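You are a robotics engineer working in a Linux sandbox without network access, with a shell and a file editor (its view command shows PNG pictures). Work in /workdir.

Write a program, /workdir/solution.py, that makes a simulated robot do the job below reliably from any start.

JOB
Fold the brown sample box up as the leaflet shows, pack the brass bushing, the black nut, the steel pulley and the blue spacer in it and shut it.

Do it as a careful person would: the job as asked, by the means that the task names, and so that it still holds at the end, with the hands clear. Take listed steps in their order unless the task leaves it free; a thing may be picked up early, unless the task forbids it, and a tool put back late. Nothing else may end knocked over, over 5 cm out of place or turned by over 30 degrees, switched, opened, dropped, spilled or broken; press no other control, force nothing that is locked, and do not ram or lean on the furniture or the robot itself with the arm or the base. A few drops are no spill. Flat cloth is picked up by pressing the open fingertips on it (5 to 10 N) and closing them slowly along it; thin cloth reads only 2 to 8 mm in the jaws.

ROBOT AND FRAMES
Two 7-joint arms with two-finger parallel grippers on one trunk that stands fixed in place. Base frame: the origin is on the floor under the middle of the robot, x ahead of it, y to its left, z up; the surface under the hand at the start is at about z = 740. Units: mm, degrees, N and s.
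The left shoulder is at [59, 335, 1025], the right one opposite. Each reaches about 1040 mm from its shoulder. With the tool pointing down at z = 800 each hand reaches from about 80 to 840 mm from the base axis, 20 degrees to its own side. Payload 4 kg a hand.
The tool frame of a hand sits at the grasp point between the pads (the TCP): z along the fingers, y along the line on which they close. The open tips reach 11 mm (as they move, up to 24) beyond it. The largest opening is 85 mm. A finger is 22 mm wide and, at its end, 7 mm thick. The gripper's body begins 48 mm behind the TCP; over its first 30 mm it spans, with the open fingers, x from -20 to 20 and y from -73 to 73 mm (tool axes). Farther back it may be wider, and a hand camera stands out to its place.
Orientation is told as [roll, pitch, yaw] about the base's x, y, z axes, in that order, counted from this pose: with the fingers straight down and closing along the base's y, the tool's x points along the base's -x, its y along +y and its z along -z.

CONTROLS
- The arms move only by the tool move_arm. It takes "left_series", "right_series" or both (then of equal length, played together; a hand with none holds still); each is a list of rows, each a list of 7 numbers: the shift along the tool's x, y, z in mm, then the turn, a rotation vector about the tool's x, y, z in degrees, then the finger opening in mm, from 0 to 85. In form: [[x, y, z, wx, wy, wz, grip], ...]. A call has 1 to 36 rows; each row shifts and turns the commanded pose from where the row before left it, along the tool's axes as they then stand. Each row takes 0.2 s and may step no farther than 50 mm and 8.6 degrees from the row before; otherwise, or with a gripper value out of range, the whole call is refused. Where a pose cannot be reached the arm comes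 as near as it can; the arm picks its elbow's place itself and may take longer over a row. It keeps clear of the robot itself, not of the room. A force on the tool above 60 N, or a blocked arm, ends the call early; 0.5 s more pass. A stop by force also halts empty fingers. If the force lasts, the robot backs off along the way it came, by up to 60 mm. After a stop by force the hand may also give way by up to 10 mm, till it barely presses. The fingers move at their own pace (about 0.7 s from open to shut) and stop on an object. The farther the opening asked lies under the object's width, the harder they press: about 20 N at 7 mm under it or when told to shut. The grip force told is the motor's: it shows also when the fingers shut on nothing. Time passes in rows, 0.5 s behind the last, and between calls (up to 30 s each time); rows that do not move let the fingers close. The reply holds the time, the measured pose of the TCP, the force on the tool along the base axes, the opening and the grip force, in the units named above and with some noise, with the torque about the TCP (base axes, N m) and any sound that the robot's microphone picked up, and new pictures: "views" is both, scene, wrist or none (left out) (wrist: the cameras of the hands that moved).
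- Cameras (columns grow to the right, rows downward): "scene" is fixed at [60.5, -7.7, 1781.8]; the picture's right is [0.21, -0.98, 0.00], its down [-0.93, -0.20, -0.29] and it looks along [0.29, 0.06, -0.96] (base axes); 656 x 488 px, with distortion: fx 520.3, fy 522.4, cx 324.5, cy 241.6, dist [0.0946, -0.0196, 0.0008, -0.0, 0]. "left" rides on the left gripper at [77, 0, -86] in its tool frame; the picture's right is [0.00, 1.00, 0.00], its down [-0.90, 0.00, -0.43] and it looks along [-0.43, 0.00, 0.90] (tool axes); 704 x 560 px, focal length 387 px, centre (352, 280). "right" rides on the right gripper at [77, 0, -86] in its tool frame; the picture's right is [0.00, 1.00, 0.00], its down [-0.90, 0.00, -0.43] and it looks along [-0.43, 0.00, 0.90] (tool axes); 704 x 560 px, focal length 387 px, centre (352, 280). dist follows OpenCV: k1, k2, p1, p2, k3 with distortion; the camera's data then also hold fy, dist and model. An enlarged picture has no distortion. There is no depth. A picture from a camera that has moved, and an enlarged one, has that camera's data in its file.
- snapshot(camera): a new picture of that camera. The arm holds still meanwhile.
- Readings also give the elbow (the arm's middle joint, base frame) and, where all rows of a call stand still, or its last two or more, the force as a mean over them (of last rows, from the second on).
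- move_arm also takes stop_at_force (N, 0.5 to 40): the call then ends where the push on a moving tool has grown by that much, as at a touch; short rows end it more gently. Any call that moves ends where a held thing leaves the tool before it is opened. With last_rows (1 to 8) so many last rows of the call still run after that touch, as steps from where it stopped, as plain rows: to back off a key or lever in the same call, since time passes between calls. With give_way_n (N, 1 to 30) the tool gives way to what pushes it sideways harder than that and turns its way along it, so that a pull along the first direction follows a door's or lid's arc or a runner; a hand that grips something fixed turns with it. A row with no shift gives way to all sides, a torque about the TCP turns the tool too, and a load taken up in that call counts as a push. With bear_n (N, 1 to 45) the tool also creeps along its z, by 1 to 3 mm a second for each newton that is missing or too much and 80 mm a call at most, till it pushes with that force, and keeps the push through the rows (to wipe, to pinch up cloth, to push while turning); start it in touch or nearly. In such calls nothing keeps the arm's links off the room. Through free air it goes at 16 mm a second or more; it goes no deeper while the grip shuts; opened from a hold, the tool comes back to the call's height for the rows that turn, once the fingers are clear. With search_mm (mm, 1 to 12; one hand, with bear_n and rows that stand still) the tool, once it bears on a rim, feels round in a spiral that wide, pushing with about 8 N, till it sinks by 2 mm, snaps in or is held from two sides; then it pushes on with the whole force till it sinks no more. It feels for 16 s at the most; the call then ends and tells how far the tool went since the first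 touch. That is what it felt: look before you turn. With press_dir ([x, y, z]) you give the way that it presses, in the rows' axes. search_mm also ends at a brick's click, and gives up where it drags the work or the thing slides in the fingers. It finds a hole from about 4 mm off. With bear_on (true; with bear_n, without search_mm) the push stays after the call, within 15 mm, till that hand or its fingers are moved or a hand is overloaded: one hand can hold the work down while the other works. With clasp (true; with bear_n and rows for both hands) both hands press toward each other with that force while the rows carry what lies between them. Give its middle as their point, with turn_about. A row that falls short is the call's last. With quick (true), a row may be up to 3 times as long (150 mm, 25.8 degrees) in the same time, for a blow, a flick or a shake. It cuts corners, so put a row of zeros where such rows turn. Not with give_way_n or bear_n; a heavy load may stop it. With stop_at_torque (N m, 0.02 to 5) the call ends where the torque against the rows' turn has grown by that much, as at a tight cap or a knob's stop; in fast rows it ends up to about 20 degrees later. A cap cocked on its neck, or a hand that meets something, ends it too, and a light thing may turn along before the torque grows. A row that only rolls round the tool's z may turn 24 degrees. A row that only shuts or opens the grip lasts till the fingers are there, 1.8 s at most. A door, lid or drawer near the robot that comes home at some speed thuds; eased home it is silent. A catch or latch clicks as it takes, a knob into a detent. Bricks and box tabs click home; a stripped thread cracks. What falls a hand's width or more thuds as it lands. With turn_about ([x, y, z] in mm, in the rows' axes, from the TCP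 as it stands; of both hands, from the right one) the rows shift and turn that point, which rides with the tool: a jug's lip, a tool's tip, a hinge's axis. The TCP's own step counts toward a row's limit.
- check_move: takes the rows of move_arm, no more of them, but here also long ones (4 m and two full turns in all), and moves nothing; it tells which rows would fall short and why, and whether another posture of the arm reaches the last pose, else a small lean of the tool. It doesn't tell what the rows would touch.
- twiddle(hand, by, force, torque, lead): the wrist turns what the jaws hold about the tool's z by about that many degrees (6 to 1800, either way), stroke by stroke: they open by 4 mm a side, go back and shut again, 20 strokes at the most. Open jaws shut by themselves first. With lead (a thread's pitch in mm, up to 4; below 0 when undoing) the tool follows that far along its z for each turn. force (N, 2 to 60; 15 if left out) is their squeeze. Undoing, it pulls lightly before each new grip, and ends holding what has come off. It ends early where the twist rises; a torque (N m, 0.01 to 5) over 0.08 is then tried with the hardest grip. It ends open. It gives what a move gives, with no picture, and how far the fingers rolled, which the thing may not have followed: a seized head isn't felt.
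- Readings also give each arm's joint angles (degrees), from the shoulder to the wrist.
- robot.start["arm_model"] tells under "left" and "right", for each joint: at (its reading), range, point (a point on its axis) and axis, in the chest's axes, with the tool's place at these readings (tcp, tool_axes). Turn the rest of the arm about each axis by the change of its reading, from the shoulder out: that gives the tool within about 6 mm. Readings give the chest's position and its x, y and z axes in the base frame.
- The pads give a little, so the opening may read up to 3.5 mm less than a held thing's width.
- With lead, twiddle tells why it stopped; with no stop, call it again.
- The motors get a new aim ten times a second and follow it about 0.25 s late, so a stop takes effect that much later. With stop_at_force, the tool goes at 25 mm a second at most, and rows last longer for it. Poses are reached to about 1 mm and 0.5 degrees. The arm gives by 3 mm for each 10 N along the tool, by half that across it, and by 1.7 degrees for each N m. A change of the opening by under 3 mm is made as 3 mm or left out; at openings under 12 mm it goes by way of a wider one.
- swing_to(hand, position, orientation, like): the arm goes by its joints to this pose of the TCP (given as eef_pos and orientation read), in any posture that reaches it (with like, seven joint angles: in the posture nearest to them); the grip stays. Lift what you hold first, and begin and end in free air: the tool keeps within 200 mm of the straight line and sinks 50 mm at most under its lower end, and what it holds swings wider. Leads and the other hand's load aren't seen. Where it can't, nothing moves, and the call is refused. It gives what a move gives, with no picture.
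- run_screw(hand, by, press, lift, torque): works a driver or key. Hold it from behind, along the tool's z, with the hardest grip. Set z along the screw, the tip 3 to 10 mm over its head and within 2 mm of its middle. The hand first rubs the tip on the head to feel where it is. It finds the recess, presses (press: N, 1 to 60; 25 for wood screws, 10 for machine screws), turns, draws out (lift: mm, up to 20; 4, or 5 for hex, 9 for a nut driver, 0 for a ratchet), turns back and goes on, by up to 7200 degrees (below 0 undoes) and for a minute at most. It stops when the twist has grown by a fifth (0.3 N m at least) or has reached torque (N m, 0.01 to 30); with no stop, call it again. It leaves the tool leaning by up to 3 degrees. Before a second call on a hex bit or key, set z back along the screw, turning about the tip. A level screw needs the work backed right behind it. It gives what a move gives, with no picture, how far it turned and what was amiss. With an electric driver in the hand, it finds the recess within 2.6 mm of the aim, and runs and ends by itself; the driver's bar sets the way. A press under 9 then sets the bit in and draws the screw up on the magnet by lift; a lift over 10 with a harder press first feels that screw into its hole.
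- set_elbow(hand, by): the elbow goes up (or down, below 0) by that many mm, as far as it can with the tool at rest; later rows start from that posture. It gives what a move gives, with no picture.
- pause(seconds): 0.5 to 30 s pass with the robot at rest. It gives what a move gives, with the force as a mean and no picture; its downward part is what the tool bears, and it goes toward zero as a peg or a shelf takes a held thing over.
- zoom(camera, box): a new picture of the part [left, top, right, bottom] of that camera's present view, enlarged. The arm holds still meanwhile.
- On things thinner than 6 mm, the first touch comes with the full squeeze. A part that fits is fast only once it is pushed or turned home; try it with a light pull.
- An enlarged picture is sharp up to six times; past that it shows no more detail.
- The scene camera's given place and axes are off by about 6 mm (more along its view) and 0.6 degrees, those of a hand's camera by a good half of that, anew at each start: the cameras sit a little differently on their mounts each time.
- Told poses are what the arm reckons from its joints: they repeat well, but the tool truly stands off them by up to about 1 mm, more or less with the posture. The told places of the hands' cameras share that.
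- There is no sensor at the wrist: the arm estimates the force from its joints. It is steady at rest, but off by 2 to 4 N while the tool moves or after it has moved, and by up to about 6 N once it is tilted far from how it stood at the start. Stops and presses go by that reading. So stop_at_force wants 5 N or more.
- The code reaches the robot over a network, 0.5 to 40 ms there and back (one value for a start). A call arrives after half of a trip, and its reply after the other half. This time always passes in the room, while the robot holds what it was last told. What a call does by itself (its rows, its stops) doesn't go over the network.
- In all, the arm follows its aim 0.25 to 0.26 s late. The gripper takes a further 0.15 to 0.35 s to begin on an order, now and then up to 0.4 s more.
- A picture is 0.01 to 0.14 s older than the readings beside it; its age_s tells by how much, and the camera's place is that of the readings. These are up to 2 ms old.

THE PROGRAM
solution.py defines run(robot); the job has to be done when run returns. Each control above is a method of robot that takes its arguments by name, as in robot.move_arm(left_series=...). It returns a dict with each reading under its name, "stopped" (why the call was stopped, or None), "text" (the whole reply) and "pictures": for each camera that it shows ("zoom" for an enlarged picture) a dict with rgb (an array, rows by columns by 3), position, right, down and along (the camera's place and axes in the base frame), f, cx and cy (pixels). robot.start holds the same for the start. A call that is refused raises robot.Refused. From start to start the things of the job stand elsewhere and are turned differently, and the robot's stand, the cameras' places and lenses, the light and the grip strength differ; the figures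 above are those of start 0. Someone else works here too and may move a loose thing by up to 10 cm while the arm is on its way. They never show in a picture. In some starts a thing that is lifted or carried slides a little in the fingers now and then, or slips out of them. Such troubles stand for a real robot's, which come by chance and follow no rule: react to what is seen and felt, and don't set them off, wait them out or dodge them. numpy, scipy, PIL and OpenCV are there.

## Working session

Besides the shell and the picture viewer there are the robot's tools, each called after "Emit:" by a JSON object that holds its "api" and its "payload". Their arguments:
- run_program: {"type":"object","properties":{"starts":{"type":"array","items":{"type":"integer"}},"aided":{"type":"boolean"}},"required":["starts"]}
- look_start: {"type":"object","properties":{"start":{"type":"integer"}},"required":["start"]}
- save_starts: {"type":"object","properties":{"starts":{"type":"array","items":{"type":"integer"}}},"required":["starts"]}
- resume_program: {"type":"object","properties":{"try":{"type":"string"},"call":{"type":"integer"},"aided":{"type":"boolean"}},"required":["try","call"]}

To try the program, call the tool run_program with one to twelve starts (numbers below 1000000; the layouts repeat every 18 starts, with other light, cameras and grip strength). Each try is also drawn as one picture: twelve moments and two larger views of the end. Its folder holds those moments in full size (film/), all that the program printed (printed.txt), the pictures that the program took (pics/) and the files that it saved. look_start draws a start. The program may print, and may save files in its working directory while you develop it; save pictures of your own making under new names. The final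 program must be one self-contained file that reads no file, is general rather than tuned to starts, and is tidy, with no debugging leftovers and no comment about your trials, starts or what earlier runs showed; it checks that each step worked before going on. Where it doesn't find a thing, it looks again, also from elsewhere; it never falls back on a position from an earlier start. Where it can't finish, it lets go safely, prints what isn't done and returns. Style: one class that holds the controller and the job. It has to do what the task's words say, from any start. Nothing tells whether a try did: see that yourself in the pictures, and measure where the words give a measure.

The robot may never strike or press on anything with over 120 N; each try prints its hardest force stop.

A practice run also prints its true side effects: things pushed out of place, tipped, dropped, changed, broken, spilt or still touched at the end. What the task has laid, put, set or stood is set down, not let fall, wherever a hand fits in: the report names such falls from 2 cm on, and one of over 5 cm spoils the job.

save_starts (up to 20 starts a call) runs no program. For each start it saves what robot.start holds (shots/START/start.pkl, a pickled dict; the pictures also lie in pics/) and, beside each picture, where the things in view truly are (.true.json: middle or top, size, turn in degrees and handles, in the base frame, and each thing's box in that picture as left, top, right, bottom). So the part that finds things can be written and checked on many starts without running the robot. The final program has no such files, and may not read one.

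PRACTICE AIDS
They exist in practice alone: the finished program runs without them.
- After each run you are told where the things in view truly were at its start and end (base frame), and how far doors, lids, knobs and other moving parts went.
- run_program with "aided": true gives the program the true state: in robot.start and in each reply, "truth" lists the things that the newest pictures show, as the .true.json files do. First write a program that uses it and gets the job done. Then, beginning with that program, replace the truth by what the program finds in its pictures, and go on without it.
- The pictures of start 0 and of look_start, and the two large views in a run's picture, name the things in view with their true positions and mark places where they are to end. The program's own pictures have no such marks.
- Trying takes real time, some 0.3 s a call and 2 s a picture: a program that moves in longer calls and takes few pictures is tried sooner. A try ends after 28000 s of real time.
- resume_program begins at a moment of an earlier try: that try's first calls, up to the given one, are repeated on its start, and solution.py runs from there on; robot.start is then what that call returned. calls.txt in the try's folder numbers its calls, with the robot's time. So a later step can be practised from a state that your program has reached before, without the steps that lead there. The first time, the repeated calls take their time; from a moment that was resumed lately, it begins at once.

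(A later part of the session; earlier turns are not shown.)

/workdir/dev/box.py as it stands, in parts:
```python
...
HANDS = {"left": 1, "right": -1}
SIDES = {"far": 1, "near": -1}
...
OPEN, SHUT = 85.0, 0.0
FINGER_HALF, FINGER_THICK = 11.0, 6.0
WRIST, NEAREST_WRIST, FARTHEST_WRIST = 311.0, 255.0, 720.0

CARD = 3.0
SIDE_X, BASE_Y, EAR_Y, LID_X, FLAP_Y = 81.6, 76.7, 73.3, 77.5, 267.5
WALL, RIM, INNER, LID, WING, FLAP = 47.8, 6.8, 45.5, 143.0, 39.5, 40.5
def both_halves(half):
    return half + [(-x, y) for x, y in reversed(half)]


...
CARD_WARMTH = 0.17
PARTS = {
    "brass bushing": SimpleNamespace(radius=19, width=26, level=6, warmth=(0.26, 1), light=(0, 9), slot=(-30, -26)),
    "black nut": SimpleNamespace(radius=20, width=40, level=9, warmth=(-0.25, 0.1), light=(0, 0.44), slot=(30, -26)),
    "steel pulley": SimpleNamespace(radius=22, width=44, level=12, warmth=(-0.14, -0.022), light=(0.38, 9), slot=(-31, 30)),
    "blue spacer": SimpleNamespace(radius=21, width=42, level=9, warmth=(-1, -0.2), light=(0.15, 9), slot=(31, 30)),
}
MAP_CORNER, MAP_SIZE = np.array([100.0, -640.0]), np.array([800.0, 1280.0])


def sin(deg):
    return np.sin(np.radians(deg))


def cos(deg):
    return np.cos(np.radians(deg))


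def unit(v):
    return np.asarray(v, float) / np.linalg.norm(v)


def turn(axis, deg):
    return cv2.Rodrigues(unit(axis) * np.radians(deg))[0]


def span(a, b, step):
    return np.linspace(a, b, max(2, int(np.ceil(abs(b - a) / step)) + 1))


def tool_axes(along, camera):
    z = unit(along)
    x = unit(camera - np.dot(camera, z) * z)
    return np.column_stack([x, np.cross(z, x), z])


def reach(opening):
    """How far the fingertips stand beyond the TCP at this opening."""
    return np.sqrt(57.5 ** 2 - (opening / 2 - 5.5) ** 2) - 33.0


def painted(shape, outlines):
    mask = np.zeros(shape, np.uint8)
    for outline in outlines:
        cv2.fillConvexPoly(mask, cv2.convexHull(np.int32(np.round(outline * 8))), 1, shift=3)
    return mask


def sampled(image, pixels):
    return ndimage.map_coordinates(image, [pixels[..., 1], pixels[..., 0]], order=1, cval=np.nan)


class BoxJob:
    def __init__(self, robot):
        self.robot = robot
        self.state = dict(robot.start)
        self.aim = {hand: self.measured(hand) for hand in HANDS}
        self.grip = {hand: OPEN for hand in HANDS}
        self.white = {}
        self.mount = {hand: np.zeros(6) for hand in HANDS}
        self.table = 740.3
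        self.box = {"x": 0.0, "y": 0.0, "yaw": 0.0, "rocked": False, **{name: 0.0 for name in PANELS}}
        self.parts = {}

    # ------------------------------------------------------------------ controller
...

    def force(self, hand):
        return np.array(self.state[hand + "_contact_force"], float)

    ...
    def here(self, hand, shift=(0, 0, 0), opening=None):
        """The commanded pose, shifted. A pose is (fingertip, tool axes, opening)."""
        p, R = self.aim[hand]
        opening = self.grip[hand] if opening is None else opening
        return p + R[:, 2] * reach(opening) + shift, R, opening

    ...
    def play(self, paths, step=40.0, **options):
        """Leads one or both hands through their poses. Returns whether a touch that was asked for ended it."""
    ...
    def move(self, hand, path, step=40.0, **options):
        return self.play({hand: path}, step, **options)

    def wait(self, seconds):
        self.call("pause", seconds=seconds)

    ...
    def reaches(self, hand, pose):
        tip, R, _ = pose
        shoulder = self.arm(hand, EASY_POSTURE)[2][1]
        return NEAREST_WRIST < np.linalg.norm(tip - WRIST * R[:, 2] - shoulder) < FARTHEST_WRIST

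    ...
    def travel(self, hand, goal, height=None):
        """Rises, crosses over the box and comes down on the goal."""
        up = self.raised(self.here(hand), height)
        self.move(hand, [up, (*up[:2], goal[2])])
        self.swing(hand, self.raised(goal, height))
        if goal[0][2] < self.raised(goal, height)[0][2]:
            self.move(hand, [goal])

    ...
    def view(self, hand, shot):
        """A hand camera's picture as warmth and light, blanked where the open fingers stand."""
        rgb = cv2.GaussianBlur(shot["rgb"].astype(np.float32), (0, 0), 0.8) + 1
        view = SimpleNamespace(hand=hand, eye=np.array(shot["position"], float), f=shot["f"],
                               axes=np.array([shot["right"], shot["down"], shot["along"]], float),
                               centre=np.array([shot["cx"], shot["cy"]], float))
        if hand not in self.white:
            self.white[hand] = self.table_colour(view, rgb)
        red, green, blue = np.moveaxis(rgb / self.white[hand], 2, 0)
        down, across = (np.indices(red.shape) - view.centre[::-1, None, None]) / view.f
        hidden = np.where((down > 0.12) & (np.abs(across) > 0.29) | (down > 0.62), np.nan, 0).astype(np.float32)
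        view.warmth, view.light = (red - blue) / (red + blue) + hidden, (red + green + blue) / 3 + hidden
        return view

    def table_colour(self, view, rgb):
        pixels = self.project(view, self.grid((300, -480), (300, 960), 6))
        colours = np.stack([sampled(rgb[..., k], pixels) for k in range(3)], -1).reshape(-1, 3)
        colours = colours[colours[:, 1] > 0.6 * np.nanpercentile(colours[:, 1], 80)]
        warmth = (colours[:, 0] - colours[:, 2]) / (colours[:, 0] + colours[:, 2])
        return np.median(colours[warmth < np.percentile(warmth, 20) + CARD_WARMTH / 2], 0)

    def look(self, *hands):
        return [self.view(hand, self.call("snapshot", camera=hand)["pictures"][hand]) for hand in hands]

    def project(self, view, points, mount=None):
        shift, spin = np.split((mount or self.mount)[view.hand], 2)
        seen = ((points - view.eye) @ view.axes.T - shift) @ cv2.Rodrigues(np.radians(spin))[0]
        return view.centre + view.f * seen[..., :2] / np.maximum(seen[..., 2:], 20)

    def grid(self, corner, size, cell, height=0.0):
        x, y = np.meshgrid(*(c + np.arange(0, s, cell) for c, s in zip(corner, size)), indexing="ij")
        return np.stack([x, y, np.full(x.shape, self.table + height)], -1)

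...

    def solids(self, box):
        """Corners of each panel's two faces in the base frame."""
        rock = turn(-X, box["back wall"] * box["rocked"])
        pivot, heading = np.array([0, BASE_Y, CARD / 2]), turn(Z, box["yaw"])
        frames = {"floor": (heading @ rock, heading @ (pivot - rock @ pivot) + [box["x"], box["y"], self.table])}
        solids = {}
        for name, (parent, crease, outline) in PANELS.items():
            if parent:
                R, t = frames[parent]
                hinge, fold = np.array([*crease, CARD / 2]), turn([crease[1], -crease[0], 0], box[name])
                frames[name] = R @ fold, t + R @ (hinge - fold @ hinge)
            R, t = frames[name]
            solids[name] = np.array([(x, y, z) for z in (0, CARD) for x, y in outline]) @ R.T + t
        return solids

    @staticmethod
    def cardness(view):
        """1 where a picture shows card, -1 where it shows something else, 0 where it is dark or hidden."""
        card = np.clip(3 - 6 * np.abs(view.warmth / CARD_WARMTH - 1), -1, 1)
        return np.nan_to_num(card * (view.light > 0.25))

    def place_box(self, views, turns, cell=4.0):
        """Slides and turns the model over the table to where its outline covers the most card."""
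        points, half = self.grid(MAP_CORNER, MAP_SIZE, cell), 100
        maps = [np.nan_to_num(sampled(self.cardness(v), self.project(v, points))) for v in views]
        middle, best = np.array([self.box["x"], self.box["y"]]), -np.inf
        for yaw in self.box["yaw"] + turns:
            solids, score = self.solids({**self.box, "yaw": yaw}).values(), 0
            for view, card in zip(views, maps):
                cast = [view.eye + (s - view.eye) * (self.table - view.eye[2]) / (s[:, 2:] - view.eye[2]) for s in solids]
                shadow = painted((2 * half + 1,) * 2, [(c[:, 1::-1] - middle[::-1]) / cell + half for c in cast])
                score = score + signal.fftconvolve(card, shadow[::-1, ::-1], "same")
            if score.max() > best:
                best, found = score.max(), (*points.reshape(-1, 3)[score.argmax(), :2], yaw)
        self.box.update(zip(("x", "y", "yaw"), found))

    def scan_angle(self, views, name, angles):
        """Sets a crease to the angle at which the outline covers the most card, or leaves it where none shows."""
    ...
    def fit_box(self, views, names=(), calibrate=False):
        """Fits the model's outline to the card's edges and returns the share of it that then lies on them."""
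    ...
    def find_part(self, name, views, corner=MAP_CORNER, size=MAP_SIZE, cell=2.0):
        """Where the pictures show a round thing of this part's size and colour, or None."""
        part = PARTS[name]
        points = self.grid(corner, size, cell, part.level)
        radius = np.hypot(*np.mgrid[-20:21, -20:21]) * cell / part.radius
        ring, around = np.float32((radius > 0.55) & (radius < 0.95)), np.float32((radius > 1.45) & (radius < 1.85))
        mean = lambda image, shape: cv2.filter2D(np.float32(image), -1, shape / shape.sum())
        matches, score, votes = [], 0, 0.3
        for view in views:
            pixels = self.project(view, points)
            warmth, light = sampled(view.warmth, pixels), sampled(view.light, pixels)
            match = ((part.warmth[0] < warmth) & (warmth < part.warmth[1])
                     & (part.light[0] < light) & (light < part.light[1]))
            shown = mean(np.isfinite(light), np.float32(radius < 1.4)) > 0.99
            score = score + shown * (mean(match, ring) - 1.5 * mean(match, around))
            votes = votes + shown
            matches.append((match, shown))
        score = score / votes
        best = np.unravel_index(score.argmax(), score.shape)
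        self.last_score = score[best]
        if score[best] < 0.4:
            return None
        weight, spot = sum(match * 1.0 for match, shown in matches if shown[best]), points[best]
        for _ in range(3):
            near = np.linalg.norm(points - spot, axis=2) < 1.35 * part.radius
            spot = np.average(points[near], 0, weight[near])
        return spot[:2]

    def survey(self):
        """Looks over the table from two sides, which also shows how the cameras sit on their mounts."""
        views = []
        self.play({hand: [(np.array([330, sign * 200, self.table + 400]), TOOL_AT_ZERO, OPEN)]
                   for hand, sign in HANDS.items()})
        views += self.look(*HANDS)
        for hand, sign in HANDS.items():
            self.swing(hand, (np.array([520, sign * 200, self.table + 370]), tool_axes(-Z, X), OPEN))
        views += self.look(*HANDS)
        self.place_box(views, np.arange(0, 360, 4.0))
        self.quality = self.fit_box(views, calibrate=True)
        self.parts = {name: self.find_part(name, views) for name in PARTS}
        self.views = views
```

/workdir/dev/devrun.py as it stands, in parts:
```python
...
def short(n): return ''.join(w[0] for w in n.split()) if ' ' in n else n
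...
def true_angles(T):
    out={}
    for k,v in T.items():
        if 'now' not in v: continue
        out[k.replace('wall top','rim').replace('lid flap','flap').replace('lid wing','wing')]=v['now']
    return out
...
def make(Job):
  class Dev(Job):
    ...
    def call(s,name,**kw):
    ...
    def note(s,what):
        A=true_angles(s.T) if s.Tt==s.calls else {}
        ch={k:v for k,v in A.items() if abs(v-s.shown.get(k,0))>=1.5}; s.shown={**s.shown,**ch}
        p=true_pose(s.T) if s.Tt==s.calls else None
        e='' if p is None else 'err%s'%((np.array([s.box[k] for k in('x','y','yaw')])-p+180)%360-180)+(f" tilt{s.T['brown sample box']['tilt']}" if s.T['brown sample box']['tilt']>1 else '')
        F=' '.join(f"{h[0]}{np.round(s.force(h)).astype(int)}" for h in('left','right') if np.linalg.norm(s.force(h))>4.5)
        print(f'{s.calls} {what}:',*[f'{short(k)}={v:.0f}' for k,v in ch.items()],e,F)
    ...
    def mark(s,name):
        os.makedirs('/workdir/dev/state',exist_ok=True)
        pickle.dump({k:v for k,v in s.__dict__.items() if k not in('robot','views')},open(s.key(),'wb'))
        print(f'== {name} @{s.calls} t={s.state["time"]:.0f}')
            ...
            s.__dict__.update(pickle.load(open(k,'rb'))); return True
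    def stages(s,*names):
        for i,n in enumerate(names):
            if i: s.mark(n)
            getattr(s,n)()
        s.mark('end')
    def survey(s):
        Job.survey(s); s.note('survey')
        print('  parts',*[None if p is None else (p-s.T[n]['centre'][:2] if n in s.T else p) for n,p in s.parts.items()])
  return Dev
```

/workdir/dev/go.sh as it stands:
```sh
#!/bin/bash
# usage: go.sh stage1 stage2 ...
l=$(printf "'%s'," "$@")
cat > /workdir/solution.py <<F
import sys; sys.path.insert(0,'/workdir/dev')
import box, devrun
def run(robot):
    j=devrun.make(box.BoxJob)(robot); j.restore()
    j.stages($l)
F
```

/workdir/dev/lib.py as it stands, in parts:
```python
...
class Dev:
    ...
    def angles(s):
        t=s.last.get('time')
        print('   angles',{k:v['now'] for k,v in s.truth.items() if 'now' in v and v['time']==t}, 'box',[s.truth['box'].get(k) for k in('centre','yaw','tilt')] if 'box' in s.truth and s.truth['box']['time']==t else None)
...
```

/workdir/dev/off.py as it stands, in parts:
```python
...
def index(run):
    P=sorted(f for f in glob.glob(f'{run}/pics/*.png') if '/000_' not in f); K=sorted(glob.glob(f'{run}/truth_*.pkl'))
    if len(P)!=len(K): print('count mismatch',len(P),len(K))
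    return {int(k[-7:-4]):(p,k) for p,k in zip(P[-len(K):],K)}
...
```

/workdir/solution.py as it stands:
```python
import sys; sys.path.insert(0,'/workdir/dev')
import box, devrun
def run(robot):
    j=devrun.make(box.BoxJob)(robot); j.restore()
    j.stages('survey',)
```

View /workdir/pics/a.png

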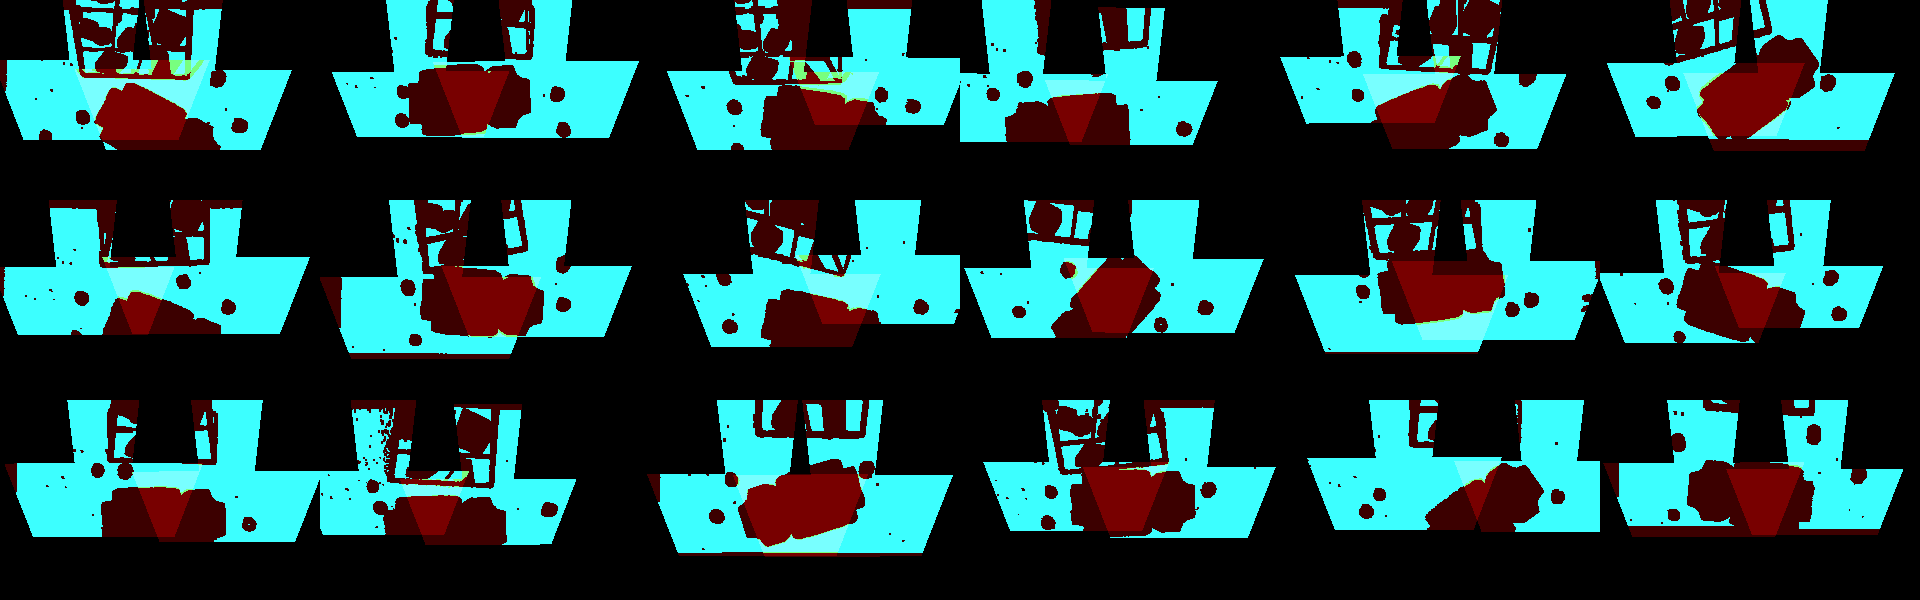

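```bash
cd /workdir; python - <<'E'
s=open('dev/box.py').read()
s=s[:s.index('    def survey(self):')]
s=s.replace('''WRIST, NEAREST_WRIST''','''CAMERA = np.array([77.0, 0.0, -86.0])
WRIST, NEAREST_WRIST''')
s=s.replace('''MAP_CORNER, MAP_SIZE = np.array([100.0, -640.0]), np.array([800.0, 1280.0])
''','''MAP_CORNER, MAP_SIZE, CELL = np.array([100.0, -640.0]), np.array([800.0, 1280.0]), 4.0
GRASP_HEIGHT, CARRY_HEIGHT = 5.0, 70.0
''')
s=s.replace("def place_box(self, views, turns, cell=4.0):","def place_box(self, views, turns):")
s=s.replace("points, half = self.grid(MAP_CORNER, MAP_SIZE, cell), 100","points, half = self.grid(MAP_CORNER, MAP_SIZE, CELL), 100")
s=s.replace("middle[::-1]) / cell + half","middle[::-1]) / CELL + half")
s=s.replace('''        self.parts = {}
''','''        self.parts = dict.fromkeys(PARTS)
        self.packed = set()
        self.blocked = self.far_limit = self.site = self.front = self.back = None
''')
s=s.replace('''pivot, heading = np.array([0, BASE_Y, CARD / 2]), turn(Z, box["yaw"])''','''pivot, heading = np.array([0, BASE_Y, CARD / 2]), self.heading(box)''')
s=s.replace('''    def solids(self, box):''','''    @staticmethod
    def heading(box):
        return turn(Z, box["yaw"]) * [np.copysign(1, cos(box["yaw"])), 1, 1]

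    def at(self, x, y, z=0.0):
        return np.array([self.box["x"], self.box["y"], self.table]) + self.way(x, y, z)

    def way(self, x, y, z=0.0):
        return self.heading(self.box) @ np.array([x, y, z], float)

    def local(self, spot):
        return (np.array([*spot[:2], self.table]) - self.at(0, 0)) @ self.heading(self.box)

    def solids(self, box):''')
s=s.replace('''        hidden = np.where((down > 0.12) & (np.abs(across) > 0.29) | (down > 0.62), np.nan, 0).astype(np.float32)
''','''        hidden = (down > 0.12) & (np.abs(across) > 0.29) | (down > 0.62) | self.other_arm(view, red.shape)
        hidden = np.where(hidden, np.nan, 0).astype(np.float32)
''')
s=s.replace('''    def table_colour(self''','''    def other_arm(self, view, shape):
        hand = self.other(view.hand)
        tip, R = self.tip(hand), self.measured(hand)[1]
        spine = [(tip - R[:, 2] * d, np.interp(d, [0, 40, 85], [20 + self.grip[hand] / 2, 45, 70])) for d in range(0, 380, 10)]
        spine += [(tip - R[:, 2] * d + R[:, 0] * CAMERA[0], 32) for d in range(100, 220, 20)]
        mask = np.zeros(shape, np.uint8)
        for centre, radius in spine:
            depth = (centre - view.eye) @ view.axes[2]
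            if depth > 1.5 * radius:
                cv2.circle(mask, np.int32(self.project(view, centre)).tolist(), int(view.f * radius / depth), 1, -1)
        return mask > 0

    def table_colour(self''')
s=s.replace('''    def force(self, hand):''','''    @staticmethod
    def other(hand):
        return "right" if hand == "left" else "left"

    def force(self, hand):''')
s=s.replace('''            score = score + shown * (mean(match, ring) - 1.5 * mean(match, around))
''','''            ground = (warmth > -0.022) & (warmth < 1.35 * CARD_WARMTH) & ~match
            score = score + shown * (mean(match, ring) - 1.3 * mean(~ground, around))
''')
s+='''    def level(self, spot, height):
        return np.array([*spot[:2], self.table + height])

    def distance_to(self, outlines):
        """For each cell of the table's map, how far it lies from these outlines."""
        cells = [(np.array(outline)[:, 1::-1] - MAP_CORNER[::-1]) / CELL for outline in outlines]
        return CELL * ndimage.distance_transform_edt(1 - painted(np.int32(MAP_SIZE / CELL), cells))

    def map_table(self, views):
        """Marks what is not bare table, and picks the site for the work between the table's edge and the leaflet."""
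        points, votes = self.grid(MAP_CORNER, MAP_SIZE, CELL), []
        for view in views:
            shade = np.log(view.light)
            rough = np.abs(cv2.GaussianBlur(shade, (0, 0), 0.7) - cv2.GaussianBlur(shade, (0, 0), 2.5))
            odd = (np.abs(cv2.GaussianBlur(view.warmth, (0, 0), 2)) > 0.03) | (view.light < 0.4) | (rough > 0.035)
            votes.append(sampled(ndimage.maximum_filter(odd, 7) + 0 * rough, self.project(view, points)))
        seen = np.isfinite(votes).sum(0)
        blocked = (np.nansum(votes, 0) > 0.6 * seen) & (self.distance_to(self.solids(self.box).values()) > 16)
        for spot in self.parts.values():
            if spot is not None:
                blocked &= np.linalg.norm(points[..., :2] - spot, axis=2) > 42
        labels = ndimage.label(blocked)[0]
        blocked &= np.bincount(labels.ravel())[labels] > 40
        self.blocked = blocked | (seen == 0)
        depths, middle = points[blocked & (np.abs(points[..., 1]) < 330), 0], self.at(0, 65)[0]
        edge, self.far_limit = depths[depths < middle].max(initial=150), depths[depths > middle].min(initial=850)
        turned = cos(self.box["yaw"]) < 0
        self.front, self.back = ("left", "right") if turned else ("right", "left")
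        self.site = {"x": min(max(430.0, edge + 170), self.far_limit - 180), "y": 40.0 * HANDS[self.front],
                     "yaw": 180.0 * turned}
        self.note(f"edge {edge} far {self.far_limit} site {self.site}")

    def overlook(self):
        """Pictures of the whole table, from both sides and from ahead."""
        views = []
        for x, y, along, camera in ((500, 330, -Z, Y), (540, 160, sin(10) * X - cos(10) * Z, X)):
            for hand, sign in HANDS.items():
                self.travel(hand, (self.level((x, sign * y), 385), tool_axes(along, camera * [1, sign, 1]), OPEN), 300)
            views += self.look(*HANDS)
        return views

    def survey(self):
        """Finds the blank and the parts. Seen from several sides, the blank also shows how the cameras sit."""
        views = [self.view(hand, self.robot.start["pictures"][hand]) for hand in HANDS] + self.overlook()
        for _ in range(3):
            self.place_box(views[-4:], np.arange(0, 360, 4.0))
            if self.fit_box(views, calibrate=True) > 0.85:
                self.parts = {name: self.find_part(name, views[-4:]) for name in PARTS}
                return self.map_table(views[-4:])
            self.mount = {hand: np.zeros(6) for hand in HANDS}
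            views = self.overlook()
        raise RuntimeError("the flat box was not found")

    # ------------------------------------------------------------------ keeping track of the box

    def station(self, hand):
        """A pose clear of the work, from which the hand's camera sees the box over the fingers."""
        middle, sign = self.at(0, 70, 20), HANDS[hand]
        eye = self.level((middle[0], np.clip(middle[1] + sign * 255, -300, 300)), 360)
        R = tool_axes(unit(middle + sign * 50 * Y - eye) * cos(14) + X * sin(14), X)
        return eye - R @ CAMERA + R[:, 2] * reach(OPEN), R, OPEN

    def withdraw(self, *hands):
        for hand in hands or HANDS:
            if np.linalg.norm(self.here(hand)[0] - self.station(hand)[0]) > 25:
                self.travel(hand, self.station(hand))

    def observe(self, *names, hands=tuple(HANDS)):
        """Measures anew where the box stands and how far the named creases are folded."""
        expected = dict(self.box)
        self.withdraw(*hands)
        views = self.look(*hands)
        for _ in range(2):
            self.place_box(views, np.arange(-24, 25, 3.0))
            for name in names:
                self.scan_angle(views, name, np.arange(-40 * ("ear" in name), 111, 5.0))
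            share = self.fit_box(views, names)
            self.compare(names, share)
            if share > 0.7:
                return
            if len(hands) == 2:
                self.box, views = dict(expected), self.overlook()
        raise RuntimeError("the box doesn't look as it should")

    def confirm(self, hand):
        """Makes sure with this hand's camera that the box still stands where it was measured."""
        measured, before = dict(self.box), np.array([self.at(0, 0), self.at(0, 200)])
        share = self.fit_box(self.look(hand))
        shift = np.abs([self.at(0, 0), self.at(0, 200)] - before).max()
        self.note(f"confirm {share:.2f} {shift:.1f}")
        self.box = measured
        if share < 0.5 or shift > 5:
            raise InterruptedError("the box has moved")

    def step(self, what, done, action, *names, tries=3):
        """Does an action until the pictures show that it is done."""
        for _ in range(tries):
            if done():
                return
            self.mark(what)
            try:
                action()
            except InterruptedError as reason:
                print(f"{what}: {reason}")
                self.let_go()
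            self.observe(*names)
        if not done():
            raise RuntimeError(f"{what} didn't work")

    def let_go(self):
        """Sets down what a hand holds and lifts both hands off the work."""
        for hand in HANDS:
            if self.grip[hand] == SHUT and self.state[hand + "_width"] > 12:
                self.set_down(hand, 0.0)
            self.move(hand, [self.here(hand, opening=max(self.grip[hand], 24.0))] * 3 + [self.here(hand, Z * 30, max(self.grip[hand], 24.0))], step=6)

    # ------------------------------------------------------------------ hands on the box

    def upright(self, hand, camera, lean=0.0):
        """Tool axes that lean to the hand's own end of the box, with the camera "out" at that end or "far"."""
        out = self.way(0, -1 if hand == self.front else 1)
        return tool_axes(-Z * cos(lean) - out * sin(lean), out if camera == "out" else self.way(1, 0))

    def press(self, hand, pose, force):
        """Comes down on the box with shut fingers and presses on it."""
        lifted = lambda by: (pose[0] + Z * by, *pose[1:])
        self.travel(hand, lifted(max(self.table + 62 - pose[0][2], 15)))
        if self.move(hand, [lifted(5)], step=5, stop_at_force=10):
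            raise InterruptedError("something is under the hand")
        idle, depth = self.force(hand)[2], 0.0
        for _ in range(3):
            missing = force - (self.force(hand)[2] - idle)
            if missing < 3:
                break
            depth += missing / 2.3
            self.move(hand, [lifted(-depth)], step=5)
        self.note(f"press {depth:.1f} tip {self.tip(hand)[2] - pose[0][2]:.1f}")

    def hold(self, hand, x, y, force=20.0, z=CARD, lean=22.0):
        R = self.upright(hand, "out", lean)
        self.press(hand, (self.at(x, y, z) - R[:, 0] * FINGER_HALF, R, SHUT), force)
        self.confirm(self.other(hand))

    # ------------------------------------------------------------------ parts

    def locate(self, name):
        for _ in range(2):
            if self.parts[name] is None:
                self.parts[name] = self.find_part(name, self.overlook())
                self.withdraw()
        if self.parts[name] is None:
            raise RuntimeError(f"the {name} was not found")
        return self.parts[name]

    def spot_part(self, hand, name):
        """Looks at the place where a part should be and returns how far from there it is."""
        before = self.parts[name]
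        self.parts[name] = self.find_part(name, self.look(hand), before - 160, (320, 320))
        self.part_note(name)
        return np.inf if self.parts[name] is None else np.linalg.norm(self.parts[name] - before)

    def grasp_for(self, name):
        """The hand and the tool axes that leave the open fingers the most room beside a part."""
        spot = self.parts[name]
        hand = "left" if spot[1] > self.site["y"] else "right"
        others = [p for other, p in self.parts.items() if other != name and p is not None]
        walls = self.distance_to([s for s in self.solids(self.box).values() if s[:, 2].max() > self.table + 8])

        def room(R):
            fingers = spot + np.outer([-36, 36], R[:2, 1])
            gaps = [np.linalg.norm(fingers - p, axis=1).min() - 22 for p in others]
            return min(20, *gaps, *sampled(walls, (fingers - MAP_CORNER)[:, ::-1] / CELL))

        choices = [tool_axes(-Z, X), tool_axes(-Z, -HANDS[hand] * Y), tool_axes(-Z * cos(16) - X * sin(16), X)]
        choices = [R for R in choices if self.reaches(hand, (self.level(spot, 30), R, SHUT))]
        if not choices:
            raise RuntimeError(f"the {name} is out of reach")
        return hand, max(choices, key=room)

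    def pick(self, name):
        self.locate(name)
        hand, R = self.grasp_for(name)
        width = PARTS[name].width
        over = lambda height, opening: (self.level(self.parts[name], height) + R[:, 2] * (reach(opening) - reach(width))
                                        + R[:, 2] * 0, R, opening)
        self.travel(hand, over(140, OPEN))
        for height in (62, 30):
            if self.spot_part(hand, name) > 20:
                raise InterruptedError("it has moved")
            self.move(hand, [over(height, OPEN if height > 50 else width + 24)] * 2, step=20)
        if self.move(hand, [over(GRASP_HEIGHT, width + 24)], step=5, stop_at_force=10):
            raise InterruptedError("the fingers met something")
        self.move(hand, [self.here(hand, opening=SHUT)] * 5)
        self.move(hand, [self.here(hand, Z * 25)], step=10)
        self.note(f"width {self.state[hand + '_width']}")
        if self.state[hand + "_width"] < 12:
            raise InterruptedError("the fingers are empty")
        return hand

    def carry(self, hand, route, height):
        tip, R, _ = self.here(hand)
        self.move(hand, [(self.level(spot, height), R, SHUT) for spot in (tip, *route)], step=20)

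    def set_down(self, hand, floor):
        """Lowers a part until it stands, and opens the fingers."""
        tip, R, _ = self.here(hand)
        self.move(hand, [(self.level(tip, floor - 1), R, SHUT)], step=4, stop_at_force=6)
        self.note(f"down {self.tip(hand)[2] - self.table:.1f}")
        self.move(hand, [self.here(hand, opening=min(self.state[hand + "_width"] + 8, OPEN))] * 4)
        self.move(hand, [self.here(hand, Z * 70)], step=15)

    def shift_part(self, name, route, height, floor):
        hand = self.pick(name)
        self.carry(hand, route, height)
        if floor:
            self.confirm(self.other(hand))
        self.set_down(hand, floor)
        self.parts[name] = np.array(route[-1][:2])
        self.move(hand, [self.here(hand, Z * 60, OPEN)] * 3)
        self.spot_part(hand, name)

    # ------------------------------------------------------------------ making room

    def slide_path(self):
        """Poses of the blank on its way to the site, drawn back where a corner would meet the leaflet."""
        farthest = lambda box: max(solid[:, 0].max() for solid in self.solids(box).values())
        change = {key: self.site[key] - self.box[key] for key in self.site}
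        change["yaw"] = (change["yaw"] + 180) % 360 - 180
        path = []
        for t in span(0, 1, 1 / max(4, abs(change["yaw"]) / 2, np.hypot(change["x"], change["y"]) / 8)):
            box = {**self.box, **{key: self.box[key] + t * change[key] for key in change}}
            limit = np.interp(t, [0, 0.3], [max(farthest(self.box), self.far_limit - 20), self.far_limit - 20])
            path.append({**box, "x": box["x"] - max(0.0, farthest(box) - limit)})
        return path

    def room_needed(self):
        """For each cell of the map, how far it lies outside of the room that the blank and the hands need."""
        site = {**self.box, **self.site}
        work = np.array(both_halves([(150, -225), (150, 325)])) @ self.heading(site)[:2, :2].T + [site["x"], site["y"]]
        return self.distance_to([work] + [solid for box in self.slide_path() for solid in self.solids(box).values()]) - 45

    def in_way(self, name):
        spot = self.parts[name]
        return spot is None or sampled(self.room_needed(), (spot - MAP_CORNER)[None, ::-1] / CELL)[0] < 0

    def set_aside(self, name):
        spot, points = self.locate(name), self.grid(MAP_CORNER, MAP_SIZE, CELL)[..., :2]
        if not self.in_way(name):
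            return
        hand = self.grasp_for(name)[0]
        free = (self.room_needed() > 12) & (CELL * ndimage.distance_transform_edt(~self.blocked) > 65)
        free &= (points[..., 0] > 330) & (points[..., 0] < self.far_limit - 20) & (HANDS[hand] * points[..., 1] > -100)
        for other, p in self.parts.items():
            if other != name and p is not None:
                free &= np.linalg.norm(points - p, axis=2) > 80
        if not free.any():
            raise RuntimeError(f"there is no room for the {name}")
        goal = points[free][np.linalg.norm(points[free] - spot, axis=1).argmin()]
        self.shift_part(name, [goal], 36, 0.0)

    def at_site(self):
        return (np.hypot(self.box["x"] - self.site["x"], self.box["y"] - self.site["y"]) < 12
                and abs((self.box["yaw"] - self.site["yaw"] + 180) % 360 - 180) < 3)

    def slide_blank(self):
        for name in PARTS:
            self.step(f"setting the {name} aside", lambda: not self.in_way(name), lambda: self.set_aside(name), tries=4)
        start, path = self.box, self.slide_path()
        for spot in (190, 150, 110, 70):
            poses = {hand: [] for hand in HANDS}
            for self.box in path:
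                for hand, y in ((self.front, spot - 220), (self.back, spot)):
                    poses[hand].append((self.at(0, y, CARD), self.upright(hand, "far", 10), SHUT))
            if all(self.reaches(hand, pose) for hand in HANDS for pose in poses[hand]):
                break
        self.box = start
        self.withdraw()
        self.press(self.front, poses[self.front][0], 10)
        self.confirm(self.back)
        self.press(self.back, poses[self.back][0], 10)
        sunk = {hand: self.here(hand)[0] - poses[hand][0][0] for hand in HANDS}
        self.box = path[-1]
        self.play({hand: [(tip + sunk[hand], R, SHUT) for tip, R, _ in poses[hand]] for hand in HANDS}, step=20)
        self.play({hand: [self.here(hand, Z * 20)] for hand in HANDS}, step=5)

    # ------------------------------------------------------------------ folding

    def pusher(self, hand, outward):
        """Pose of shut, upright fingers by the lower edge of their flat side, which faces against outward."""
        R = self.upright(hand, "out" if abs(outward @ self.way(0, 1)) > 0.5 else "far")
        return lambda point: (point + outward * FINGER_HALF, R, SHUT)

    @staticmethod
    def on_arc(hinge, outward, angle, radius):
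        """Point on the outer face of a panel that is folded up by angle."""
        return (hinge + radius * (outward * cos(angle) + Z * sin(angle))
                + CARD / 2 * (outward * sin(angle) - Z * cos(angle)))

    def crack(self, hand, hinge, outward, length, squeeze=13.0, top=42.0):
        """Lifts a flat panel by friction on its cut edge, so that its crease keeps a first bend.

        Returns how far the box gave way to the push."""
        pose = self.pusher(hand, outward)
        arc = lambda angle, inward: pose(self.on_arc(hinge, outward, angle, length) - outward * inward - Z * 2.5)
        given = lambda: squeeze - (self.tip(hand) - self.here(hand)[0]) @ outward
        self.travel(hand, pose(self.on_arc(hinge, outward, 0, length + 8) + Z * 8))
        self.move(hand, [arc(0, -8), arc(0, squeeze)], step=3)
        self.note(f"given {given():.1f}")
        squeeze += 2 * np.clip(given(), 0, 5)
        self.move(hand, [arc(0, squeeze)], step=3)
        self.move(hand, [arc(a, squeeze) for a in span(0, top, np.degrees(3 / length))], step=6)
        shift = given()
        self.note(f"lifted {shift:.1f}")
        self.move(hand, [arc(a, squeeze) for a in span(top, top / 2, np.degrees(5 / length))] + [arc(top / 2, -10)], step=6)
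        return shift

    def fold(self, hand, hinge, outward, length, rest, top):
        """Folds a panel that stands off the table at the angle rest over to the angle top."""
        pose = self.pusher(hand, outward)
        overlap = min(12.0, length * sin(rest))

        def at_angle(angle, squeeze=None):
            if angle >= 90:
                return pose(self.on_arc(hinge, outward, angle, length - 12))
            squeeze = np.interp(angle, [15, 45, 80], [8, 5, 0]) if squeeze is None else squeeze
            below = np.interp(angle, [55, 85], [overlap, 12])
            return pose(self.on_arc(hinge, outward, angle, length) - Z * below - outward * squeeze)

        outside = at_angle(rest, -14)
        if self.here(hand)[0][2] > self.table + 100:
            self.travel(hand, outside)
        self.move(hand, [outside], step=10)
        self.move(hand, [at_angle(a) for a in span(rest, top, min(4, np.degrees(6 / length)))], step=6)
        self.wait(6)
        self.note("folded")
        back = [at_angle(a, 0) for a in span(top, 0.6 * top - 18, np.degrees(7 / length))]
        self.move(hand, back + [(back[-1][0] + outward * 8, *outside[1:])], step=10)

    def fold_panel(self, name, hand, hinge, outward, length, top, along=0.0):
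        """Gives a flat panel its first bend and then folds it, further along its crease where that leaves more room."""
        rest = min(self.box[name], 70)
        if rest < 12:
            hinge, rest = hinge - 0.6 * outward * self.crack(hand, hinge, outward, length), 8
        self.box[name] = 0.58 * top
        self.fold(hand, hinge + self.way(0, along), outward, length, rest, top)
        self.withdraw(hand)

    def fold_side(self, side):
        sign = SIDES[side]
        self.hold(self.front, -sign * 35, -25, 38)
        self.fold_panel(f"{side} side", self.back, self.at(sign * SIDE_X, -12, CARD / 2), self.way(sign, 0), WALL, 164, 47)
        self.box.update({f"{side} side": 88, f"{side} front ear": -15, f"{side} back ear": -15})

    def fold_ears(self, end):
        hand, towards = (self.back, 1) if end == "back" else (self.front, -1)
        R = self.upright(hand, "far")

        def at_angle(sign, angle, gap=0.0):
            along, normal = np.array([-sin(angle), cos(angle)]), np.array([cos(angle), sin(angle)])
            a, b = 36 * along + (CARD / 2 + np.abs(normal) @ [FINGER_HALF, FINGER_THICK] + gap) * normal
            return self.at(sign * (SIDE_X + 2 + a), towards * (EAR_Y + b), 10), R, SHUT

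        self.hold(self.other(hand), 0, -towards * 25)
        for side, sign in SIDES.items():
            name = f"{side} {end} ear"
            if self.box[name] < 70:
                first = min(self.box[name], -25)
                self.travel(hand, at_angle(sign, first, 15))
                self.box[name] = 93
                self.move(hand, [at_angle(sign, a) for a in span(first, 155, 10)], step=10)
                self.wait(6)
                self.move(hand, [at_angle(sign, a) for a in span(155, 70, 12)], step=12)
        self.withdraw(hand)

    def bend_front(self):
        """Gives the front wall a first bend. Its long strip buckles under more than a light push."""
        hand, hinge, outward, length = self.front, self.at(0, -BASE_Y, CARD / 2), self.way(0, -1), WALL + RIM + INNER
        pose = self.pusher(hand, outward)
        arc = lambda angle, inward: pose(self.on_arc(hinge, outward, angle, length - inward) - Z * 2.5)
        self.hold(self.back, 0, 30)
        self.travel(hand, pose(self.on_arc(hinge, outward, 0, length + 8) + Z * 8))
        self.move(hand, [arc(0, -7), arc(0, 5.5)], step=3)
        self.move(hand, [arc(a, 5.5) for a in (1.5, 3, *span(5, 42, 3.5))], step=20)
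        self.note("lifted")
        self.wait(3)
        self.move(hand, [arc(a, 2.5) for a in span(42, 21, 4.5)] + [arc(18, -12)], step=6)
        self.box["front wall"] = 17
        self.withdraw(hand)

    def roll_front(self):
        """Raises the front wall, rolls the inner wall over the ears and pushes its tabs into their slots."""
        hand = self.front
        along = lambda angle: np.array([-cos(angle), sin(angle)])

        def rolling(wall, roll, radius=31.0):
            angle = wall + roll
            hinge = np.array([-BASE_Y, CARD / 2]) + WALL * along(wall) + RIM * along(wall + roll / 2)
            lean = np.interp(roll, [0, 90, 160], [35, 20, 0])
            across = np.array([cos(lean), sin(lean)])
            inner = (hinge + CARD / 2 * along(angle - 90) + radius * along(angle)
                     - across * FINGER_THICK * np.interp(angle + lean, [170, 190], [1, 0]))
            outer = -BASE_Y - CARD / 2 - np.interp(roll, [70, 110], [10, 0])
            opening = np.clip((inner[0] - outer) / cos(lean), 0, 0.7 * roll)
            y, z = inner - across * opening / 2
            return self.at(0, y, max(z, 4)), self.upright(hand, "far", lean), opening

        def pinching(opening, width, lean=-8.0):
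            outer = np.array([-BASE_Y - CARD / 2 + 39 * sin(lean), 12])
            y, z = outer + np.array([cos(lean), sin(lean)]) * width / 2
            return self.at(0, y, z), self.upright(hand, "far", lean), opening

        self.hold(self.back, 0, 30)
        self.travel(hand, rolling(0, 0, 62))
        self.move(hand, [rolling(0, 0, 40)] + [rolling(a, 0) for a in span(6, 30, 4)], step=6)
        self.move(hand, [rolling(a, 0) for a in span(30, 90, 4)]
                  + [rolling(np.interp(r, [45, 80, 120, 150], [90, 88, 88, 90]), r) for r in span(0, 155, 4)], step=10)
        self.peek("rolled")
        self.box.update({"front wall": 90, "rim": 90, "inner wall": 90})
        self.move(hand, [pinching(31.5, 31.5)], step=3)
        for opening, width in ((25.5, 25.5), (20.5, 20.5), (15.5, 15.5), (3, 15.5)):
            self.move(hand, [pinching(opening, width)] * 3, step=3)
        self.peek("pinched")
        self.move(hand, [self.here(hand, opening=30)] * 4 + [self.here(hand, Z * 80, 30)])
        R = self.upright(hand, "out", 20)
        self.press(hand, (self.at(0, -75, 51) - R[:, 0] * FINGER_HALF, R, SHUT), 14)
        self.withdraw(hand)

    def fold_back(self):
        """Folds the back wall up by tipping the tray over it. The lid's weight then keeps the tray tipped."""
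        self.hold(self.back, 0, 108, 30, lean=33)
        self.box["rocked"] = True
        self.fold_panel("back wall", self.front, self.at(0, BASE_Y, CARD / 2), self.way(0, -1), 2 * BASE_Y + CARD / 2, 93)

    def fold_wing(self, side):
        sign = SIDES[side]
        hand, held, cracked, along = (self.back, 172, 187, 35) if side == "far" else (self.front, 237, 222, -35)
        self.hold(self.other(hand), -sign * 35, held, 38)
        self.fold_panel(f"{side} wing", hand, self.at(sign * LID_X, cracked, CARD / 2), self.way(sign, 0), WING, 165, along)

    def fold_flap(self):
        self.hold(self.front, 0, 185, 38)
        self.fold_panel("flap", self.back, self.at(0, FLAP_Y, CARD / 2), self.way(0, 1), FLAP, 137)

    def on_lid(self, wall, lid, radius, out=0.0):
        """Point at radius from the lid's crease and out beyond its middle plane, for these two crease angles."""
        a = wall + lid
        return self.at(0, BASE_Y + WALL * cos(wall) + radius * cos(a) + out * sin(a),
                       CARD / 2 + WALL * sin(wall) + radius * sin(a) - out * cos(a))

    def lower_tray(self):
        """Lifts the lid by its flap until the tray stands on the table again."""
        hand, flap, top = self.back, self.box["flap"], self.box["back wall"] + 3

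        def pinch(wall, opening, depth=20.0):
            pull = np.interp(wall, [0, 6], [0, 3])
            tip = self.on_lid(wall, 0, LID + pull + (FLAP - depth) * cos(flap), -(FLAP - depth) * sin(flap))
            return tip, self.upright(hand, "far", 90 - flap - wall), opening

        self.travel(hand, pinch(0, 36, -20))
        self.confirm(self.front)
        if self.move(hand, [pinch(0, 36)], step=5, stop_at_force=10):
            raise InterruptedError("the fingers met something")
        self.move(hand, [pinch(0, SHUT)] * 5 + [pinch(a, SHUT) for a in span(0, top, 2)], step=10)
        self.box["rocked"] = False
        self.peek("lowered")
        self.move(hand, [pinch(top, 30)] * 4 + [pinch(top, 30, -25)], step=15)

    # ------------------------------------------------------------------ packing and shutting

    def inside(self, name):
        return self.parts[name] is not None and np.all(np.abs(self.local(self.parts[name])[:2]) < (52, 46))

    def pack(self, name):
        x, y = self.local(self.locate(name))[:2]
        round_the_lid = [self.at(140, y), self.at(140, 30)] if y > 60 else []
        self.shift_part(name, round_the_lid + [self.at(*PARTS[name].slot)], CARRY_HEIGHT, CARD)

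    def lid_pusher(self, wall, lid, radius, lean, gap=0.0):
        """Fingertips on the outer face of the lid."""
        out = CARD / 2 + gap + 4.5 * abs(sin(wall + lid + lean))
        return self.on_lid(wall, lid, radius, out), self.upright(self.back, "far", lean), SHUT

    def shut(self):
        hand, wall, lid = self.back, self.box["back wall"], self.box["lid"]
        closing = lambda a: self.lid_pusher(90, a, 70 + a / 4, np.interp(a, [8, 50], [55, 30]))
        R = self.upright(self.front, "out", 6)
        guide = lambda y: (self.at(0, y, 54) + R[:, 0] * FINGER_HALF, R, SHUT)
        self.hold(self.front, 0, -75, 12, 51, 20)
        self.travel(hand, self.lid_pusher(wall - 12, lid + 6, 170, 65, 10))
        self.move(hand, [self.lid_pusher(a, lid + 6, np.interp(a, [wall, wall + 25], [120, 70]), 55)
                         for a in span(wall - 8, 90, 4)] + [closing(a) for a in span(lid + 6, 40, 3)], step=12)
        self.move(self.front, [self.here(self.front, Z * 12)], step=6)
        self.move(self.front, [self.here(self.front, self.way(0, -40)), guide(-100)], step=15)
        self.move(hand, [closing(a) for a in span(40, 66, 3)], step=12)
        self.move(self.front, [guide(-65.5)], step=4)
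        self.peek("guided")
        self.move(hand, [closing(a) for a in span(66, 77, 1.5)], step=12)
        self.move(self.front, [guide(-100)], step=6)
        self.move(hand, [closing(a) for a in span(77, 93, 1.5)], step=12)
        self.box.update({"back wall": 89, "lid": 91, "flap": 88, "far wing": 91, "near wing": 91})
        self.wait(6)
        self.peek("pressed")
        self.move(hand, [closing(a) for a in span(90, 60, 3)], step=12)

    # ------------------------------------------------------------------ the job

    def folded(self, least, *names):
        return lambda: all(self.box[name] >= least for name in names)

    def make_room(self):
        self.step("sliding the blank to its site", self.at_site, self.slide_blank, tries=4)

    def fold_sides(self):
        for side in SIDES:
            names = f"{side} side", f"{side} front ear", f"{side} back ear"
            self.step(f"folding the {side} side", self.folded(83, names[0]), lambda: self.fold_side(side), *names)

    def fold_tray(self):
        for end in ("back", "front"):
            names = [f"{side} {end} ear" for side in SIDES]
            self.step(f"folding the {end} ears", self.folded(70, *names), lambda: self.fold_ears(end), *names)
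        self.step("bending the front wall", self.folded(8, "front wall"), self.bend_front, "front wall")
        self.step("rolling the front wall", self.folded(80, "front wall"), self.roll_front, "front wall")

    def fold_lid(self):
        self.step("folding the back wall", self.folded(35, "back wall"), self.fold_back, "back wall")
        for side in SIDES:
            self.step(f"folding the {side} wing", self.folded(88, f"{side} wing"), lambda: self.fold_wing(side), f"{side} wing")
        self.step("folding the flap", self.folded(65, "flap"), self.fold_flap, "flap")
        self.step("lowering the tray", lambda: not self.box["rocked"], self.lower_tray, "back wall", "lid")

    def pack_parts(self):
        for name in PARTS:
            self.step(f"packing the {name}", lambda: self.inside(name), lambda: self.pack(name), tries=5)

    def shut_lid(self):
        self.step("shutting the lid", self.folded(84, "lid"), self.shut, "lid", "back wall")
'''
open('dev/box.py','w').write(s)

d=open('dev/devrun.py').read()
d=d[:d.index('    def stages')]+'''    def stages(s,*names):
        t0=time.time()
        try:
            for n in names: getattr(s,n)()
        except RuntimeError as e: print('FAILED',e)
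        s.mark('end'); print('real',round(time.time()-t0))
    def peek(s,what):
        if PEEK: s.call('snapshot',camera='scene'); s.note(what)
    def compare(s,names,share):
        A=true_angles(s.T); sg=np.cos(np.radians(s.box['yaw']))>0
        tn=lambda n: n.replace('far','right' if sg else 'left').replace('near','left' if sg else 'right')
        s.note(f'seen {share:.2f} '+' '.join(f"{short(n)}:{s.box[n]:.0f}/{A.get(tn(n),np.nan):.0f}" for n in names))
    def part_note(s,n):
        p=s.parts[n]; print(s.calls,'  part',n[-4:],f'{s.last_score:.2f}',None if p is None else (p-s.T[n]['centre'][:2] if n in s.T else p))
  return Dev
PEEK=True
'''
open('dev/devrun.py','w').write(d)
E
dev/go.sh survey make_room fold_sides; python -c "
import sys; sys.path.insert(0,'dev')
import box"
```

```text
(no output)
```

Emit:
{"api": "run_program", "payload": {"starts": [3], "aided": true}}

```text
start 3: the program ran to its end; ended at 177 s after 104 calls; force stops 0; side effects: none; picture: runs/047_start3/film.png
truly, at the start (base frame, mm): brown sample box middle [385.0, 141.0, 741.0], turned 5.0 degrees; brass bushing middle [518.0, 502.0, 750.0], turned -176.0 degrees; brown sample box inside top [385.0, 143.0, 743.0], turned 5.0 degrees; black nut middle [575.0, 376.0, 748.0], turned -138.0 degrees; steel pulley middle [382.0, -255.0, 749.0], turned 53.0 degrees; blue spacer middle [620.0, 88.0, 749.0], turned -141.0 degrees; brown sample box inner wall middle [397.0, -14.0, 741.0], turned to 0.0 degrees (shut 90.0, open 0.0); brown sample box wall top middle [395.0, 13.0, 741.0], turned to -0.0 degrees (shut 90.0, open 0.0); brown sample box right front ear middle [498.0, 47.0, 741.0], turned to -0.0 degrees (shut 90.0, open 0.0); brown sample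 box front wall middle [393.0, 40.0, 741.0], turned to -0.0 degrees (shut 90.0, open 0.0); brown sample box right lid wing middle [464.0, 347.0, 741.0], turned to 0.0 degrees (shut 90.0, open 0.0); brown sample box lid flap middle [362.0, 427.0, 741.0], turned to 0.0 degrees (shut 90.0, open 0.0); brown sample box lid middle [369.0, 336.0, 741.0], turned to 0.0 degrees (shut 90.0, open 0.0); brown sample box left front ear middle [288.0, 30.0, 741.0], turned to -0.0 degrees (shut 90.0, open 0.0); brown sample box right back ear middle [482.0, 249.0, 741.0], turned to 0.0 degrees (shut 90.0, open 0.0); brown sample box right side middle [490.0, 149.0, 741.0], turned to -0.0 degrees (shut 90.0, open 0.0)
truly, at the end (base frame, mm): brown sample box middle [385.0, 141.0, 741.0], turned 5.0 degrees; brass bushing middle [518.0, 502.0, 750.0], turned -176.0 degrees; brown sample box inside top [385.0, 143.0, 743.0], turned 5.0 degrees; black nut middle [575.0, 376.0, 748.0], turned -138.0 degrees; blue spacer middle [620.0, 88.0, 749.0], turned -141.0 degrees; brown sample box lid middle [369.0, 336.0, 741.0], turned to 0.0 degrees (shut 90.0, open 0.0); brown sample box left lid wing middle [274.0, 332.0, 741.0], turned to 0.0 degrees (shut 90.0, open 0.0); brown sample box back wall middle [377.0, 241.0, 741.0], turned to -0.0 degrees (shut 90.0, open 0.0); brown sample box left back ear middle [272.0, 232.0, 741.0], turned to 0.0 degrees (shut 90.0, open 0.0); brown sample box left front ear middle [288.0, 30.0, 741.0], turned to -0.0 degrees (shut 90.0, open 0.0); brown sample box wall top middle [395.0, 13.0, 741.0], turned to -0.0 degrees (shut 90.0, open 0.0); brown sample box front wall middle [393.0, 40.0, 741.0], turned to -0.0 degrees (shut 90.0, open 0.0);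 brown sample box inner wall middle [397.0, -14.0, 741.0], turned to 0.0 degrees (shut 90.0, open 0.0); brown sample box lid flap middle [362.0, 427.0, 741.0], turned to 0.0 degrees (shut 90.0, open 0.0); brown sample box right lid wing middle [464.0, 347.0, 741.0], turned to 0.0 degrees (shut 90.0, open 0.0); brown sample box left side middle [280.0, 132.0, 741.0], turned to -0.0 degrees (shut 90.0, open 0.0)
truly, parts that move: brown sample box inner wall turns from 90 (shut) to 0 (open) degrees: 0 at the start, 0 to 0 on the way, 0 at the end; brown sample box wall top turns from 90 (shut) to 0 (open) degrees: -0 at the start, -0 to -0 on the way, -0 at the end; brown sample box right front ear turns from 90 (shut) to 0 (open) degrees: -0 at the start, -0 to -0 on the way, -0 at the end; brown sample box front wall turns from 90 (shut) to 0 (open) degrees: -0 at the start, -0 to -0 on the way, -0 at the end; brown sample box right lid wing turns from 90 (shut) to 0 (open) degrees: 0 at the start, 0 to 0 on the way, 0 at the end; brown sample box lid flap turns from 90 (shut) to 0 (open) degrees: 0 at the start, 0 to 0 on the way, 0 at the end; brown sample box lid turns from 90 (shut) to 0 (open) degrees: 0 at the start, 0 to 0 on the way, 0 at the end; brown sample box left front ear turns from 90 (shut) to 0 (open) degrees: -0 at the start, -0 to -0 on the way, -0 at the end
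12 edge 244.0 far 680.0 site {'x': 430.0, 'y': -40.0, 'yaw': np.float64(0.0)}: err[-0.3  1.7 -0. ] 
== sliding the blank to its site @12 t=29
== setting the steel pulley aside @12 t=29
15   part lley 0.18 None
setting the steel pulley aside: it has moved
23 seen 0.86 : err[-0.5  0.5 -0.1] 
== setting the steel pulley aside @23 t=47
42   part lley 0.21 None
setting the steel pulley aside: it has moved
50 seen 0.86 : err[-0.5  0.8 -0.1] 
== setting the steel pulley aside @50 t=90
69   part lley 0.18 None
setting the steel pulley aside: it has moved
77 seen 0.87 : err[-0.5  0.6 -0.1] 
== setting the steel pulley aside @77 t=134
96   part lley 0.15 None
setting the steel pulley aside: it has moved
104 seen 0.87 : err[-0.4  0.7 -0.1] 
FAILED setting the steel pulley aside didn't work
== end @104 t=177
real 303
```

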